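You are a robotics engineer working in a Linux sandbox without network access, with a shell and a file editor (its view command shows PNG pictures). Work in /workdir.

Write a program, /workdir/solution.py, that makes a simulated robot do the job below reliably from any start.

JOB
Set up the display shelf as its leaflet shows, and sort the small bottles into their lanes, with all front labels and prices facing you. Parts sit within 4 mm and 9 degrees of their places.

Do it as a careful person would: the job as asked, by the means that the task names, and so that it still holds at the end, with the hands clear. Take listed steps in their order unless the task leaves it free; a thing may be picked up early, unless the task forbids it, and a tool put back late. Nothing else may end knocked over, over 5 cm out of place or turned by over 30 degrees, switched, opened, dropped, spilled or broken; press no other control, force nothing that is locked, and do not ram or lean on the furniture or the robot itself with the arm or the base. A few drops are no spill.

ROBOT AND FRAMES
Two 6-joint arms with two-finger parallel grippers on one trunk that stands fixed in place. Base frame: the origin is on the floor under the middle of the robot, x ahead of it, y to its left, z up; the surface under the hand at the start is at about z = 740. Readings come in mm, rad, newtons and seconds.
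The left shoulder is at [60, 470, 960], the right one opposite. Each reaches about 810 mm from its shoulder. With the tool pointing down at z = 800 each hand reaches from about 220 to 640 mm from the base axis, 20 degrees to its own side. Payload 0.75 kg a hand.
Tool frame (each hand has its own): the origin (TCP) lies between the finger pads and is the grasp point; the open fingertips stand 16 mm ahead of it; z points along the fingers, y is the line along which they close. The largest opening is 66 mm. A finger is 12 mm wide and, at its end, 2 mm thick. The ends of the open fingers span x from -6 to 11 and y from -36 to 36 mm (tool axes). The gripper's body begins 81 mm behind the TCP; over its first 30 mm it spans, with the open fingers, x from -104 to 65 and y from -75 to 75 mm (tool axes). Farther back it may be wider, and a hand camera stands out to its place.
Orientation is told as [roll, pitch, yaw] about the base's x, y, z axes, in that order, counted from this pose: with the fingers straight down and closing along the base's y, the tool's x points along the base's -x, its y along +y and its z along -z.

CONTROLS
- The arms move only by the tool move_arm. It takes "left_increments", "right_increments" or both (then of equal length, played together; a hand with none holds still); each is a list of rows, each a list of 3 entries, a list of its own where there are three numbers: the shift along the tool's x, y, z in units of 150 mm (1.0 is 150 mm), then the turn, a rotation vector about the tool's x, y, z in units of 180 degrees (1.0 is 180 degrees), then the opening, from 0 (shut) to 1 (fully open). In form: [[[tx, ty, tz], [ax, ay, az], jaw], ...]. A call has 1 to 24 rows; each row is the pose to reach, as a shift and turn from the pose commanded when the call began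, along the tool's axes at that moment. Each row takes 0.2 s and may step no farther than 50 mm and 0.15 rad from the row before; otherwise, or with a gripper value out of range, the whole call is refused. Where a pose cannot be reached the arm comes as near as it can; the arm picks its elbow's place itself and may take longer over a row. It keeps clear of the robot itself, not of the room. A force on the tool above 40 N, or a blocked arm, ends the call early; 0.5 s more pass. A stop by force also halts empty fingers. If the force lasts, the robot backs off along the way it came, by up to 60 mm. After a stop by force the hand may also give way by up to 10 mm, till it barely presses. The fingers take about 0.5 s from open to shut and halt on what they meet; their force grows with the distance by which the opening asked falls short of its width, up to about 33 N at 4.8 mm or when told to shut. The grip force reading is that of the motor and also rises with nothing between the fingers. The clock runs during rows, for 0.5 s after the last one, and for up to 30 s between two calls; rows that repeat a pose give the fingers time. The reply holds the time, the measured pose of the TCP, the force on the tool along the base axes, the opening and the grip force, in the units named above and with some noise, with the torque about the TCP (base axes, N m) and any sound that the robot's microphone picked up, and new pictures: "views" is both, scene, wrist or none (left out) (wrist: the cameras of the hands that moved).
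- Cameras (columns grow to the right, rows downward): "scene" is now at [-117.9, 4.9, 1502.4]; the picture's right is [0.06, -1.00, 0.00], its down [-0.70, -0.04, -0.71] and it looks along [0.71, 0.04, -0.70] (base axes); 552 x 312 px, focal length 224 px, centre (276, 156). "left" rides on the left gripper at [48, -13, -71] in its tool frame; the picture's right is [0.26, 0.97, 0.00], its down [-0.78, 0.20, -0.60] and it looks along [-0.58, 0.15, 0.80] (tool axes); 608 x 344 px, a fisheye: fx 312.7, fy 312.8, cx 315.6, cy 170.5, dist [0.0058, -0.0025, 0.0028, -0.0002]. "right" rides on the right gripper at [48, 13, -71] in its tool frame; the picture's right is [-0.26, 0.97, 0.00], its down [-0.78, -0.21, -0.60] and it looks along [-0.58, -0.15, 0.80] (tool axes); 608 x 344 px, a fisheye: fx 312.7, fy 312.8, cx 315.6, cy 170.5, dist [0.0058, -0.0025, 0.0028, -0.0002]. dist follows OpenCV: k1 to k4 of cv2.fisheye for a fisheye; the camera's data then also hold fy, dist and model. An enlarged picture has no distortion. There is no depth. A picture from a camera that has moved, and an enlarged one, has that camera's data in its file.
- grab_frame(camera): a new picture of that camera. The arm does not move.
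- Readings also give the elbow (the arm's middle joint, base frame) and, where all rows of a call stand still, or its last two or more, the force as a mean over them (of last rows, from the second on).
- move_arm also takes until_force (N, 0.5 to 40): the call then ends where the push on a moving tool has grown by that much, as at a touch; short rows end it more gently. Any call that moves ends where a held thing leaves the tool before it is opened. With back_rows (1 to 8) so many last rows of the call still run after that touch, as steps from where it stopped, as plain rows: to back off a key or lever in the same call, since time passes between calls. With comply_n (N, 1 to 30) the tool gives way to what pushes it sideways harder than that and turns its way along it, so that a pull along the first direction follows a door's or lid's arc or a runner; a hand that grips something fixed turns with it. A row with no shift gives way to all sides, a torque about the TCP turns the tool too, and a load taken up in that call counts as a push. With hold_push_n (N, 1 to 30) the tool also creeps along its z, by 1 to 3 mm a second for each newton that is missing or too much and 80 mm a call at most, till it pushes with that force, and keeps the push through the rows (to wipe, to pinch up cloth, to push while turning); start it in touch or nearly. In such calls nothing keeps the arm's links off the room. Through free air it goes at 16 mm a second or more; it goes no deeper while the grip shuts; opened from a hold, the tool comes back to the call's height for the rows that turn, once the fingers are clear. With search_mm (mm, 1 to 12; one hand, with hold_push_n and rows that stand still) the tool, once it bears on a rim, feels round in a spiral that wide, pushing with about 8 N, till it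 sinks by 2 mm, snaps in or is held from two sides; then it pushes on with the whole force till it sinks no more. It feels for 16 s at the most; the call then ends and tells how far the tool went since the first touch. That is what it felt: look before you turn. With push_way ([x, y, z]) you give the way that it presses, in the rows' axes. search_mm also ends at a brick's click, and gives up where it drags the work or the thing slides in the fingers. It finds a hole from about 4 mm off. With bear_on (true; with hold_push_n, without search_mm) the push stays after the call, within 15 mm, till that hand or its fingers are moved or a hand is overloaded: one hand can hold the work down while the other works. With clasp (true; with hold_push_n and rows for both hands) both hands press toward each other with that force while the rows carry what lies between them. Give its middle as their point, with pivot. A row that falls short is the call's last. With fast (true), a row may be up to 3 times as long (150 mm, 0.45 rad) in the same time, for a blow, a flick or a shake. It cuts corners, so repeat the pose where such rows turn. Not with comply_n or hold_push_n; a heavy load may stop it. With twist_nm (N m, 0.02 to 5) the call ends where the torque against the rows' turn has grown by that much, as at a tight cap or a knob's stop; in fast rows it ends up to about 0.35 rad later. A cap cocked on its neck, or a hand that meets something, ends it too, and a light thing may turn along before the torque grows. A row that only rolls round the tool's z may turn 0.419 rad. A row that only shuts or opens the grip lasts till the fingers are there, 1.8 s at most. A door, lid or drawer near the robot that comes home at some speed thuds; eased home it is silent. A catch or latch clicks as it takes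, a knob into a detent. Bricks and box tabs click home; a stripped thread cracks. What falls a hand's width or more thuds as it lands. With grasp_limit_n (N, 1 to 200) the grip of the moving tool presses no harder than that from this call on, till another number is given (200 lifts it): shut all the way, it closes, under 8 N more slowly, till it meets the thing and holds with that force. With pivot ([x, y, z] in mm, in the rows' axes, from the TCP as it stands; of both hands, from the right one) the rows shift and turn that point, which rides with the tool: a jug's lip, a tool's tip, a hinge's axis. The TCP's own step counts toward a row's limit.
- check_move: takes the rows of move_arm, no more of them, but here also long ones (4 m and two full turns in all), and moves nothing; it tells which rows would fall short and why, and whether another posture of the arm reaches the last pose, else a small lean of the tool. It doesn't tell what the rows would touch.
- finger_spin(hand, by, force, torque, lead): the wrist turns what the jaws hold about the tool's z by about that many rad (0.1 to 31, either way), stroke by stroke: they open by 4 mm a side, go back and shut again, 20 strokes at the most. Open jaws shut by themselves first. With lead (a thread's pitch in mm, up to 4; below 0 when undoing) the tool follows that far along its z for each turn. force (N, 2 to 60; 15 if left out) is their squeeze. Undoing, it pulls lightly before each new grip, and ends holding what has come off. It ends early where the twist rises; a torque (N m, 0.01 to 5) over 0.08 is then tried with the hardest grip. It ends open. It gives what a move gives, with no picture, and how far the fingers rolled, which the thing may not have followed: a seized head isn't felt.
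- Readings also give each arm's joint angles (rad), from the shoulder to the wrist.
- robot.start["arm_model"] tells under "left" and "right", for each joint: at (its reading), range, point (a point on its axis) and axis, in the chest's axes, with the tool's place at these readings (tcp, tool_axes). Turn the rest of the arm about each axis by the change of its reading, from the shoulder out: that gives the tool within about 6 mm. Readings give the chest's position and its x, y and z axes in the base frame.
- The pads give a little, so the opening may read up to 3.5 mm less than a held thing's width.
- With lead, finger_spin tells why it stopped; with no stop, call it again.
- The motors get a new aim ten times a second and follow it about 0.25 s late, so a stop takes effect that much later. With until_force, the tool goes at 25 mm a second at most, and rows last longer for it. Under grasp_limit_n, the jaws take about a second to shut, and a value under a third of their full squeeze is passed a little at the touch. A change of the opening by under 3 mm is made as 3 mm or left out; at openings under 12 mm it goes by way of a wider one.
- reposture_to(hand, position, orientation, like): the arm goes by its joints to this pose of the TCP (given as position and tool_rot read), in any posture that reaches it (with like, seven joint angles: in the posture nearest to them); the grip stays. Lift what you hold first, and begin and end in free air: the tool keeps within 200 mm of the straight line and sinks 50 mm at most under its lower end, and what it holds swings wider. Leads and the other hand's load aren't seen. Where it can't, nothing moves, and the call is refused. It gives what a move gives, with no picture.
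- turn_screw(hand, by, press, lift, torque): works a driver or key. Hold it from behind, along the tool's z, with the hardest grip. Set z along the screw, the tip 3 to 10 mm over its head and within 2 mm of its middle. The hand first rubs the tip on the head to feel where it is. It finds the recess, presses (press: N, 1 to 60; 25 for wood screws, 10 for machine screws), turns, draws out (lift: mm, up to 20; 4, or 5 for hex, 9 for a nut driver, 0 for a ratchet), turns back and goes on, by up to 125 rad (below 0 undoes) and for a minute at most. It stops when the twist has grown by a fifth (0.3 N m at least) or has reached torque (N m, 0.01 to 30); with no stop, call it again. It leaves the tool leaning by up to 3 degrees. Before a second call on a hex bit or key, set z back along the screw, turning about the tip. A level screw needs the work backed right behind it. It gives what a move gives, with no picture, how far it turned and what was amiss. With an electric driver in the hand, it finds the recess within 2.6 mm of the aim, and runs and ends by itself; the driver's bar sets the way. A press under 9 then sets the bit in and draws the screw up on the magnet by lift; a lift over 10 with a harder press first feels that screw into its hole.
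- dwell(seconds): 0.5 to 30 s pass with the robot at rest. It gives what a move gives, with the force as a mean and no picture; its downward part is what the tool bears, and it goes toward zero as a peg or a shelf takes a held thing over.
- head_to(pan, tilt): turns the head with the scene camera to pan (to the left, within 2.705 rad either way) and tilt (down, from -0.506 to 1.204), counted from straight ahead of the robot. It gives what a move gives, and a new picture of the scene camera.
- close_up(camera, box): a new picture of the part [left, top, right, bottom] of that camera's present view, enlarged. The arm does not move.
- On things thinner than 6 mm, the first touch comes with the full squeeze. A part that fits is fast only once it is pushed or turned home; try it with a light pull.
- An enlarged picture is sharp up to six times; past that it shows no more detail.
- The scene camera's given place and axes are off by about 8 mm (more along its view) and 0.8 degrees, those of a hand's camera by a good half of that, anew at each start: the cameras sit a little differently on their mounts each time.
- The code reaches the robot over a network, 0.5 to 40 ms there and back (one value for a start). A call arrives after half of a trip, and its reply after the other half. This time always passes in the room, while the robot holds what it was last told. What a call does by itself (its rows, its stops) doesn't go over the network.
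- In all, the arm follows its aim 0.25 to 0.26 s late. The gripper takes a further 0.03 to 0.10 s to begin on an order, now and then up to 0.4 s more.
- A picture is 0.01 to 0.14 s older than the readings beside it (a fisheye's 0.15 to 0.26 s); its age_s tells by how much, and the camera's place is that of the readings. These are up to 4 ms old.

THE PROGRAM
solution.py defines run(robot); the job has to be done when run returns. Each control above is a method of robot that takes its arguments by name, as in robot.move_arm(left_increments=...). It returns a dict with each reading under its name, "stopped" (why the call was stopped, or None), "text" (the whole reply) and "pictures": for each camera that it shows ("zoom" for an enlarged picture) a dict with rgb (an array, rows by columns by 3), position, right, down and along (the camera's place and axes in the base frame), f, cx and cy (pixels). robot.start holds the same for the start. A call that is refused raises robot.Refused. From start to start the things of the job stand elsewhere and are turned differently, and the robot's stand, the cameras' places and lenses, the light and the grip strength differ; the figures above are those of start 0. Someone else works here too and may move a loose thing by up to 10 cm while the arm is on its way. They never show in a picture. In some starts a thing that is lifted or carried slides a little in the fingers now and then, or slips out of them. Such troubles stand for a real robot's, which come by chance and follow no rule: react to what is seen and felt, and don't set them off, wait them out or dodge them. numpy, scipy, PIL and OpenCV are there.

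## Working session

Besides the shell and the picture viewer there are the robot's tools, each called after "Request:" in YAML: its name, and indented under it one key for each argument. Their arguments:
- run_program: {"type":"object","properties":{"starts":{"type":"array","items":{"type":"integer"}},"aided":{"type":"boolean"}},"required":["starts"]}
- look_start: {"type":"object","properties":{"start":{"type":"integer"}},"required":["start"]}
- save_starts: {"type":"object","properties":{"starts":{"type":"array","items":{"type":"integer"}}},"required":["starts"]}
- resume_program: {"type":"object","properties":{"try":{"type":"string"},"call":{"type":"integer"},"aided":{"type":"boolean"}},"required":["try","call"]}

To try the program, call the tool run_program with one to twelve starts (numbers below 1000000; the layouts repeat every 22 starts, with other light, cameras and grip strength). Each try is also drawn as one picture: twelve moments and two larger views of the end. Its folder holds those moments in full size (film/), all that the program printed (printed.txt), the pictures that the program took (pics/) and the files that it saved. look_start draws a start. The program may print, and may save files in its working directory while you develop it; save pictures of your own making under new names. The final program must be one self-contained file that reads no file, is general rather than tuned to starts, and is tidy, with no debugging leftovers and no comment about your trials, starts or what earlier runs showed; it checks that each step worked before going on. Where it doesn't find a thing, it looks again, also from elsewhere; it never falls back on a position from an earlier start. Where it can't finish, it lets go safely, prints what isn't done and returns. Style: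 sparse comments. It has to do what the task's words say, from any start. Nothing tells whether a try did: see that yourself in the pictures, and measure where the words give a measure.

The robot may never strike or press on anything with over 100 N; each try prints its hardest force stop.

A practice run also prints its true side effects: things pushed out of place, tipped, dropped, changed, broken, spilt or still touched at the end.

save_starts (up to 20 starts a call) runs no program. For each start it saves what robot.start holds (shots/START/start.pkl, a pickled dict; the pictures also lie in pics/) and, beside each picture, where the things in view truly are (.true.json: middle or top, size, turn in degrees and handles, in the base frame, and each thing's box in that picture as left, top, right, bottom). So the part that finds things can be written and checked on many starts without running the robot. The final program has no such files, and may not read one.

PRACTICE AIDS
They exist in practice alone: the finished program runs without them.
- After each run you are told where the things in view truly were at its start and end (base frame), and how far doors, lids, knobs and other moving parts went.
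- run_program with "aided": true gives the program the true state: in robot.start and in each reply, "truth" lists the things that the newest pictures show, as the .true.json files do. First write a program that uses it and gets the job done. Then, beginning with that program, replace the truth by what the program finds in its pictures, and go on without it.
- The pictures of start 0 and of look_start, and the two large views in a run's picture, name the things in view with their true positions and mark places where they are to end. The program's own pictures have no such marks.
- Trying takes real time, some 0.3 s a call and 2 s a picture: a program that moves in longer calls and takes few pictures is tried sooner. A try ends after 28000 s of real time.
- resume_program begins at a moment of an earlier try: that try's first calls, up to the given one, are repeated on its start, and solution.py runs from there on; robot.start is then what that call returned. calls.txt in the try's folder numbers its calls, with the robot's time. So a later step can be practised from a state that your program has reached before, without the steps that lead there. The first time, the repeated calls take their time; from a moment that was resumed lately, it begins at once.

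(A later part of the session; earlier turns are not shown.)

View /workdir/m.png

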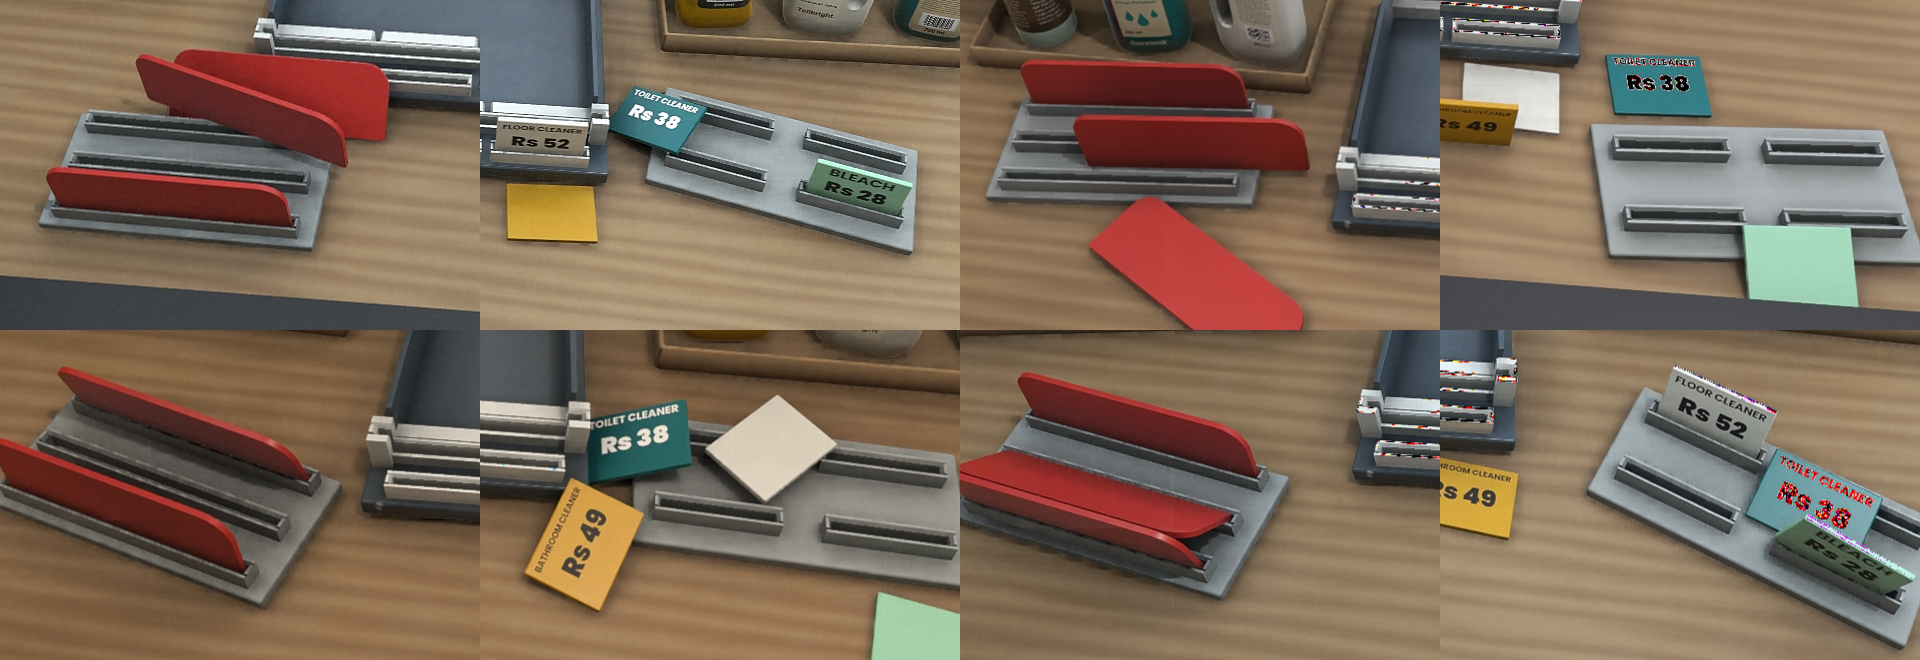

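```bash
cd /workdir; ls; wc -l src/*.py src058/*.py final058.py; cat build.sh; diff -rq src src058
```

```text
all.txt
build.sh
crop.py
cv.sh
dev
ev.sh
f.png
final039.py
final058.py
fl.sh
last.sh
m.png
m038.png
m2.png
mont.py
pics
runs
seg.sh
shots
solution.py
src
src039
src058
start0
sum.sh
zz.sh
   276 src/a_geom.py
   163 src/b_models.py
    36 src/b_products.py
   260 src/c_vision.py
    49 src/c_wide.py
   224 src/d_kin.py
   376 src/e_plan.py
   398 src/f_site.py
   587 src/g_job.py
   276 src058/a_geom.py
   163 src058/b_models.py
    36 src058/b_products.py
   260 src058/c_vision.py
    49 src058/c_wide.py
   224 src058/d_kin.py
   279 src058/e_plan.py
   374 src058/f_site.py
   544 src058/g_job.py
  2205 final058.py
  6779 total
#!/bin/bash
# build.sh [extra files...]  -> solution.py
cd /workdir; cat src/[a-y]_*.py "$@" > solution.py; python3 -c "import ast;ast.parse(open('solution.py').read())"; wc -l solution.py
Files src/a_geom.py and src058/a_geom.py differ
Files src/b_models.py and src058/b_models.py differ
Files src/d_kin.py and src058/d_kin.py differ
Files src/e_plan.py and src058/e_plan.py differ
Files src/f_site.py and src058/f_site.py differ
Files src/g_job.py and src058/g_job.py differ
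```

```bash
cd /workdir; cat src/f_site.py
```

```text
# ---------------------------------------------------------------- what stands where

UPRIGHT = spread(1, 1, 0.02, 0.005, 0.005, 1)
SLOT_PLAY, BOTTLE_PLAY = spread(0.7, 0.7, 0.2, 0.1, 3, 0.6), spread(300, 300, 0.3, 0.1, 0.1, 300)
SLOT_APPROACH, TABLE_APPROACH = [(0, 0, 30), (0, 0, 17)], [(0, 0, 30), (0, 0, 6)]
LANE_APPROACH = [(-25, -10, 75), (-5, 0, 66), (-5, 0, 19), (0, 0, 17), (0, 0, 4)]
SHELF_SLOTS = {
    "divider stand": ([pose(DIVIDER_X, y - LANE / 2, DECK) @ about("z", np.pi / 2) for y in LANES[:-1]],
                      [(-5, 0, 46), (-4, 0, 16), (-0.5, 0, 15)]),
    "guard stand": ([pose(0, 0, DECK)], [(-3, 0, 72), (-1, 0, 42), (0, 0, 29)]),
    "ticket stand": ([pose(TICKET_X, y, DECK) for y in LANES], SLOT_APPROACH)}
ROUND_TURNS = np.arange(-180, 180, 1.5) * DEG


class Part(Frame):
    """A loose thing of the job. Its doubt is how unsure the turn of a round one is.

    A plate counts as crooked from its slipping out till it is gripped again.
    """

    def __init__(self, belief, kind, local, sigma, parent=None):
        super().__init__(belief, local, sigma, parent, kind.shape, kind.name)
        self.kind, self.doubt, self.origin, self.crooked = kind, np.pi, None, False

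    @property
    def held(self):
        return isinstance(self.parent, Hand)

    @property
    def fallen(self):
        return not self.held and lean_of(self.T) > (25 if self.kind.flat else 16) * DEG


def turns_on(z, degrees):
    return [pose(z=z) @ about("z", angle * DEG) for angle in degrees]


def half_turn(shape, axis):
    return pose(z=shape.high[2] / 2) @ about(axis, np.pi) @ pose(z=-shape.high[2] / 2)


def inside_any(things, shape, T):
    middle = apply(T, shape.corners.mean(0))
    spots = [(apply(inv(thing.T), middle), thing.shape) for thing in things]
    return any(((spot > other.low - 8) & (spot < other.high + 8)).all() for spot, other in spots)


class Site:
    """The estimate of the work place, and the looks that keep it up to date."""

    def __init__(self, robot):
        self.robot, self.belief = robot, Belief()
        self.arms = [Arm(robot, side, self.belief) for side in ("left", "right")]
        self.lenses = dict(robot.start["pictures"], **robot.head_to(pan=0.08, tilt=0.82)["pictures"])
        self.camera = Frame(self.belief, camera_pose(self.lenses["scene"]), spread(6, 6, 10, 0.6, 0.6, 0.6),
                            name="scene")
        self.platform = Frame(self.belief, pose(z=TABLE_Z), UPRIGHT * (9, 1, 1, 1, 1, 0.7), None, PLATFORM, "platform")
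        self.fixtures, self.parts = {"platform": self.platform}, []
        self.order, self.bare, self.shelved = None, [], set()

    def things(self, *but):
        return [thing for thing in [*self.fixtures.values(), *self.parts] if thing not in but]

    def bodies(self, camera, but=None):
        found = [(thing.shape, thing.T) for thing in self.things(but)]
        for arm in self.arms:
            found += [(arm.hand.shape, arm.hand.T)] + ([] if camera is arm.camera else arm.bodies())
        return found

    def landmarks(self):
        return [fixture for name, fixture in self.fixtures.items() if name == "shelf" or name in STANDS]

    def lacks(self, kind):
        return STOCK.count(kind) - sum(part.kind is kind for part in self.parts)

    def forget(self, part):
        if not part.held:
            self.parts.remove(part)

    def slots(self, kind):
        """The seats that take a kind of plate: those of the shelf, from the left, then those of its stand."""
        name = next(name for name in STANDS if kind in STANDS[name][2])
        places, approach = SHELF_SLOTS[name]
        seats = [Seat(self.fixtures.get("shelf"), place, approach, SLOT_PLAY) for place in places]
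        seats += [Seat(self.fixtures.get(name), pose(x, y, STAND_FLOOR), SLOT_APPROACH, SLOT_PLAY)
                  for x, y in STANDS[name][3]]
        return [seat for seat in seats if seat.holder]

    def seat_under(self, part):
        if not part.kind.flat:
            return Seat(part.parent, part.local, TABLE_APPROACH, BOTTLE_PLAY)
        seats = [seat.turned(angle) for seat in self.slots(part.kind) for angle in (0, np.pi)]
        return min(seats, key=lambda seat: np.dot((1, 20), apart(seat.T, part.T)))

    def is_free(self, T, but=None):
        return all(apart(part.T, T)[0] > 15 for part in self.parts if part is not but)

    def close_up(self, camera, box):
        picture = self.robot.close_up(camera=camera.name, box=[int(round(side)) for side in box])["pictures"]["zoom"]
        return Shot(picture, camera)

    def scene_box(self, points):
        whole = Shot(self.lenses["scene"], self.camera)
        pixels = whole.pixels(apply(inv(self.camera.T), points))
        size = whole.size * np.clip((np.ptp(pixels, axis=0) / whole.size).max(), 1 / 6, 1)
        return np.clip((pixels.min(0) + pixels.max(0) - size) / 2, 0, whole.size - size), size

    def scene_shot(self, *things, border=12):
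        points = np.vstack([apply(thing.T, thing.shape.skin[::3]) for thing in things])
        corner, size = self.scene_box(np.vstack([points + border, points - border]))
        self.camera.loosen(spread(0.08, 0.08, 0.15, 0.006, 0.006, 0.006))
        return self.close_up(self.camera, np.r_[corner, corner + size])

    def closer(self, view, thing, border=25):
        return self.scene_shot(thing, border=border) if view.camera is self.camera else view

    def hand_shot(self, arm):
        """A wide view past the fingers; the pause lets the camera's delay pass."""
        time.sleep(0.25)
        lens = self.lenses[arm.side]
        box = np.array([-0.74, -0.32, 0.74, -0.14]) * lens["f"] + 2 * [lens["cx"], lens["cy"]]
        return self.close_up(arm.camera, box)

    def hand_look(self, arm):
        """A hand's picture, after it has corrected that hand's pose by the landmarks in it."""
        shot = self.hand_shot(arm)
        if self.landmarks():
            self.fit(shot, self.landmarks(), 0.55)
        return shot

    def overview(self):
        """One picture of the whole table, joined from four enlarged ones."""
        corner, size = self.scene_box(np.array(list(itertools.product((300, 760), (-480, 660), (720, 930)))))
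        tiles = [self.close_up(self.camera, np.r_[corner + size * 0.49 * at, corner + size * (0.51 + 0.49 * at)])
                 for at in np.array([(0, 0), (1, 0), (0, 1), (1, 1)])]
        first = tiles[0]
        joined = np.full((*(first.size[::-1] * 1.94).astype(int), 3), np.nan, np.float32)
        for tile in tiles:
            scale = first.f / tile.f
            placed = cv2.warpAffine(tile.rgb, np.c_[np.eye(2) * scale, first.centre - tile.centre * scale],
                                    joined.shape[1::-1], borderValue=3 * [np.nan])
            both = np.isfinite(joined + placed)
            joined = np.where(np.isnan(joined), placed * (joined[both].sum() + 1) / (placed[both].sum() + 1), joined)
        cx, cy = first.centre + 0.5
        return Shot(dict(rgb=np.nan_to_num(joined), f=first.f, cx=cx, cy=cy), self.camera)

    def fit(self, shot, things, least=0.45):
        return fit(shot, things, lambda: self.bodies(shot.camera), least)

    def surface(self, shot, part):
        return shot.surface([(part.shape, part.T)] + self.bodies(shot.camera, part))

    def spot(self, shots, part, wider, centre=np.eye(4), least=0.45):
        """Fits a part to pictures, if need be ever farther from its estimate. None means that it is hidden."""
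        before, best, kept, fallen = self.belief.save(), 0.0, None, part.fallen
        for reach, needed in ((0, least), (1, 0.55), (3, 0.6)):
            part.loosen(wider * reach, centre)
            shares = [share for share in [self.fit(shot, [part], 0.52) for shot in shots] if share is not None]
            if not reach:
                views = len(shares)
            if not views:
                return None
            share = sum(shares) / max(views, len(shares))
            if self.is_free(part.T, part) and (fallen or not part.fallen) and share > max(needed, best + 0.03 * reach):
                best, kept = share, self.belief.save()
            self.belief.restore(before)
            if best > 0.92 - 0.2 * reach:
                break
        if kept:
            self.belief.restore(kept)
            for shot in shots if part.kind.round else []:
                self.read_label(shot, part)
        return bool(kept)

    def best_move(self, shots, part, moves):
        """Moves a part's estimate by that one of some moves after which it fits best, less the move's toll."""
        before = self.belief.save()
        outcomes = [(0.4 * len(shots), before)]
        for move, toll in moves:
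            part.local = part.local @ move
            outcomes.append((sum(self.fit(shot, [part], 0.5) or 0 for shot in shots) - toll, self.belief.save()))
            self.belief.restore(before)
        self.belief.restore(max(outcomes, key=lambda outcome: outcome[0])[1])

    def read_label(self, shot, part):
        """Turns a round bottle's estimate as its label shows, weighed against what was known."""
        points, tone = self.surface(shot, part)
        square = (unit(points * (1, 1, 0)) * unit(apply(inv(part.T), shot.camera.T[:3, 3]) - points)).sum(1) > 0.2
        odds = label_odds(part.shape, points[square], tone[square], ROUND_TURNS)
        odds *= np.exp(-0.5 * (ROUND_TURNS / part.doubt) ** 2) + 1e-4
        turn = ROUND_TURNS[odds.argmax()]
        part.move(about("z", turn))
        part.doubt = max(np.sqrt(np.average(2 - 2 * np.cos(ROUND_TURNS - turn), weights=odds)), 4 * DEG)

    def read_price(self, shot, ticket, axis):
        """Turns a ticket's estimate round an axis unless its printed side is where the picture has it."""
        points, tone = self.surface(shot, ticket)
        price = tone[(np.abs(points[:, 1:] - (0, 23.5)) < (24, 7.5)).all(1)].mean(1)
        if len(price) > 30 and (price.std() > 0.15) != (apply(inv(ticket.T), shot.camera.T[:3, 3])[0] < 0):
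            ticket.move(half_turn(ticket.shape, axis))

    def search(self, view, upset=False):
        """Looks in a view for all that is not found yet; tells whether everything now is."""
        if "shelf" not in self.fixtures:
            self.find_fixture(view, "shelf", SHELF, range(-42, 43, 3))
        if "leaflet" not in self.fixtures:
            self.find_leaflet(view)
        places = self.fallen_places(view, BOTTLES) if upset else []
        self.find_fallen(view, places, 0.75)
        self.find_bottles(view)
        self.find_fallen(view, places, 0.68)
        for name, (_, _, kinds, _) in STANDS.items():
            if any(map(self.lacks, kinds)):
                self.find_stand(view, name)
                self.find_plates(view, kinds, self.fixtures.get(name))
                if self.shelved.intersection(kinds):
                    self.find_plates(view, kinds, self.fixtures["shelf"])
        if upset:
            places = self.fallen_places(view, [DIVIDER, GUARD, *TICKETS])
            self.find_fallen(view, places, 0.8)
            self.find_fallen(view, places, 0.68)
        if view.camera is self.camera:
            self.fit(view, [self.platform], 0.3)
            self.find_bare_table(view)
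        return {"shelf", "leaflet"} <= set(self.fixtures) and not any(map(self.lacks, STOCK))

    def find_fixture(self, view, name, shape, degrees):
        """Adds a fixture at the best fitting of the places that look like it; gives the picture that confirms it."""
        places = [T for _, T in detect(view, shape, turns_on(TABLE_Z, degrees), 25)
                  if not inside_any(self.fixtures.values(), shape, T)]
        before, best = self.belief.save(), (0.3, None)
        fixture = self.fixtures[name] = Frame(self.belief, np.eye(4), UPRIGHT, None, shape, name)
        start = self.belief.save()
        for T in places[:6]:
            fixture.reset(T, UPRIGHT * (12, 12, 1, 1, 1, 6))
            share = self.fit(view, [fixture], 0.3) or 0
            if share > best[0] + 0.05:
                best = share, self.belief.save()
            self.belief.restore(start)
        if best[1]:
            self.belief.restore(best[1])
            fixture.loosen(UPRIGHT)
            shot = self.closer(view, fixture)
            if (self.fit(shot, [fixture]) or 0) > 0.6:
                return shot
        del self.fixtures[name]
        return self.belief.restore(before)

    def find_leaflet(self, view):
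        """Finds the leaflet, and reads the order of the lanes from its plan."""
        shot = self.find_fixture(view, "leaflet", LEAFLET, range(-30, 31, 3))
        if shot:
            page = inv(shot.camera.T) @ self.fixtures["leaflet"].T @ LEAFLET_PAGE
            cell = np.array([(0, y, z + row) for y in range(-8, 9) for z in range(-5, 6) for row in PLAN_ROWS])
            lanes = [shot.colours(shot.pixels(apply(page, cell + (0, y, 0)))).mean(0) for y in PLAN_LANES]
            tops = [np.average([colour for _, colour in kind.shape.lofts[:2]], 0, (3, 1)) for kind in BOTTLES]
            misses = log_colour(np.array(lanes))[:, None] - log_colour(np.array(tops))
            self.order = linear_sum_assignment(misses.var(2) + 0.1 * misses.mean(2) ** 2)[1]

    def find_stand(self, view, name):
        """Searches for a stand, unless it still is where it was."""
        (_, _, kinds, slots), stand = STANDS[name], self.fixtures.get(name)
        if stand:
            if (self.fit(self.closer(view, stand), [stand]) or 1) > 0.4:
                return
            self.parts = [part for part in self.parts if part.parent is not stand]
            del self.fixtures[name]
        bare = stand_shape(*STANDS[name])
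        plates = [loft for x, y in slots for loft in moved(kinds[0].shape.lofts, x, y, STAND_FLOOR)]
        full = self.lacks(kinds[0]) == len(slots)
        filled = Shape(*bare.lofts, *((rings, colour if full else None) for rings, colour in plates), slack=bare.slack)
        if self.find_fixture(view, name, filled, np.arange(-90, 90, 500 / bare.high[1])):
            self.fixtures[name].shape = bare

    def find_plates(self, view, kinds, holder):
        """Tries the missing ones of these kinds in a holder's free slots, matched to them by colour."""
        missing = [kind for kind in dict.fromkeys(kinds) for _ in range(self.lacks(kind))]
        seats = [seat for seat in self.slots(kinds[0]) if seat.holder is holder and self.is_free(seat.T)]
        shot = missing and seats and self.closer(view, holder, 55)
        while missing and seats:
            bodies = [(kinds[0].shape, seat.T) for seat in seats]
            faces = [shot.surface([body] + bodies + self.bodies(shot.camera)) for body in bodies]
            pairs = linear_sum_assignment([[colour_misfit(kind.shape, *face) for kind in missing] for face in faces])
            parts = [Part(self.belief, missing[k], seats[at].local, SLOT_PLAY, holder) for at, k in zip(*pairs)]
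            seats = [seat for at, seat in enumerate(seats) if at not in pairs[0]]
            self.parts += parts
            for part in parts:
                if not self.spot([shot], part, SLOT_PLAY):
                    self.parts.remove(part)
                    continue
                missing.remove(part.kind)
                if part.kind in TICKETS:
                    self.read_price(shot, part, "z")

    def find_bottles(self, view):
        known, rests = len(self.parts), turns_on(TABLE_Z + TRAY_FLOOR, range(0, 360, 30))
        places = [(kind, *at) for kind in filter(self.lacks, BOTTLES) for at in detect(view, kind.shape, rests, 5)]
        for least in (0.66, 0.56):
            for kind, _, T in sorted(places, key=lambda place: -place[1]):
                if self.lacks(kind) and not inside_any(self.parts, kind.shape, T):
                    poses = [T @ turn for turn in turns_on(0, (0,) if kind.round else range(0, 360, 60))]
                    self.try_part(view, kind, poses, spread(7, 7, 0.5, 0.02, 0.02, 1 if kind.round else 18), least)
        found = self.parts[known:]
        for part in found:
            group = [other for other in found if apart(other.T, part.T)[0] < 220]
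            if len(group) > 4 and not inside_any(self.fixtures.values(), TRAY, part.T):
                feet = np.array([other.T[:2, 3] for other in group])
                across = np.linalg.svd(feet - feet.mean(0))[2][1]
                T = pose(*feet.mean(0), TABLE_Z) @ about("z", np.arctan2(across[1], across[0]))
                tray = Frame(self.belief, T, UPRIGHT * (5, 5, 1, 1, 1, 3), None, TRAY, f"tray {len(self.fixtures)}")
                self.fixtures[tray.name] = tray
                self.fit(self.closer(view, tray), [tray], 0.3)
        for part in found:
            self.parts.remove(part)
            turns = turns_on(self.floor_at(part.T) - part.T[2, 3], (0,) if part.kind.round else (0, 180))
            self.try_part(view, part.kind, [part.T @ turn for turn in turns], spread(4, 4, 0.5, 0.02, 0.02, 6), 0.5)

    def fallen_places(self, view, kinds):
        """The places that look most like a missing part that lies or leans. A plate's left end stays on the left."""
        places = []
        for kind in filter(self.lacks, kinds):
            shape = kind.shape
            leans = [about("y", lean * DEG) @ pose(z=-shape.high[2] / 2) for lean in np.linspace(-90, 90, 9) if lean]
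            turns = np.arange(-90, 90, 450 / shape.high[1]) if kind.flat else range(0, 360, 12)
            rests = [turn @ T for T in leans for turn in turns_on(TABLE_Z - apply(T, shape.skin)[:, 2].min(), turns)]
            found = detect(view, shape, rests, 200)
            places += [(kind, T) for _, T in found if not inside_any(self.parts, shape, T)][:10]
        return places

    def find_fallen(self, view, places, least):
        for kind, T in places:
            if not self.lacks(kind) or inside_any(self.parts, kind.shape, T):
                continue
            if kind.flat:
                poses = [T @ pose(z=step) @ turn for step in (0,) for turn in (np.eye(4), half_turn(kind.shape, "y"))]
                part = self.try_part(view, kind, poses, spread(10, 8, 8, 5, 14, 7), least)
            else:
                poses = [T @ turn for turn in turns_on(0, (0,) if kind.round else range(0, 360, 90))]
                part = self.try_part(view, kind, poses, spread(9, 9, 9, 9, 9, 1 if kind.round else 20), least)
            if part and (lean_of(part.T) < 4 * DEG or self.mostly_hidden(view, part)):
                self.parts.remove(part)
            elif part:
                part.crooked = kind.flat
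                self.ground(part, view.camera.T[:3, 3])

    def mostly_hidden(self, view, part):
        return len(self.surface(view, part)[0]) < 0.25 * len(view.surface([(part.shape, part.T)])[0])

    def ground(self, part, eye):
        """Levels an estimate that is nearly level, and shifts it along the line of sight onto what is under it."""
        T, lean = part.T, lean_of(part.T)
        if 86 * DEG < lean < 95 * DEG:
            T = between(upright(T), T, [90 * DEG / lean])[0]
        poses = np.array([pose(*unit(eye - T[:3, 3]) * step) @ T for step in range(-10, 26)])
        clear = Relief(self.fixtures.values()).clears(poses, part.shape.skin, 0)
        part.reset(poses[clear.argmax()] if clear.any() else T, spread(0.5, 0.5, 0.5, 0.5, 0.5, 2))

    def floor_at(self, T):
        for fixture in self.fixtures.values():
            spot, shape = (inv(fixture.T) @ T)[:2, 3], fixture.shape
            if shape in (TRAY, SHELF) and ((spot > shape.low[:2]) & (spot < shape.high[:2])).all():
                return TABLE_Z + (TRAY_FLOOR if shape is TRAY else DECK)
        return TABLE_Z

    def try_part(self, view, kind, poses, sigma, least):
        """Adds a part at the best of some rough poses, if enough of its edges show there."""
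        before = self.belief.save()
        part = Part(self.belief, kind, poses[0], sigma)
        self.parts.append(part)
        shot, outcomes = self.closer(view, part), []
        start = self.belief.save()
        for T in poses:
            part.reset(T, 0 * sigma)
            part.loosen(sigma, pose(z=kind.shape.high[2] / 2))
            share = self.fit(shot, [part]) or 0
            if share > least and not inside_any(self.parts[:-1], kind.shape, part.T):
                misfit = colour_misfit(kind.shape, *self.surface(shot, part))
                outcomes.append((share - 0.5 * misfit, self.belief.save()))
            self.belief.restore(start)
        if not outcomes:
            self.parts.remove(part)
            return self.belief.restore(before)
        self.belief.restore(max(outcomes, key=lambda outcome: outcome[0])[1])
        if kind.round:
            self.read_label(shot, part)
        elif kind in TICKETS:
            self.read_price(shot, part, "y")
        return part

    def find_bare_table(self, view):
        """Places before the shelf that show the table's wood all round."""
        places = np.array(list(itertools.product(range(230, 351, 20), range(-300, 301, 20), [TABLE_Z])))
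        patch = np.array(list(itertools.product(range(-40, 41, 10), range(-40, 41, 10), [0])))
        pixels = view.pixels(apply(inv(view.camera.T), places[:, None] + patch))
        wood = likeness(view.colours(pixels, balanced(view.rgb)), WOOD) > 0.15
        self.bare = places[wood.mean(1) > 0.9]
```

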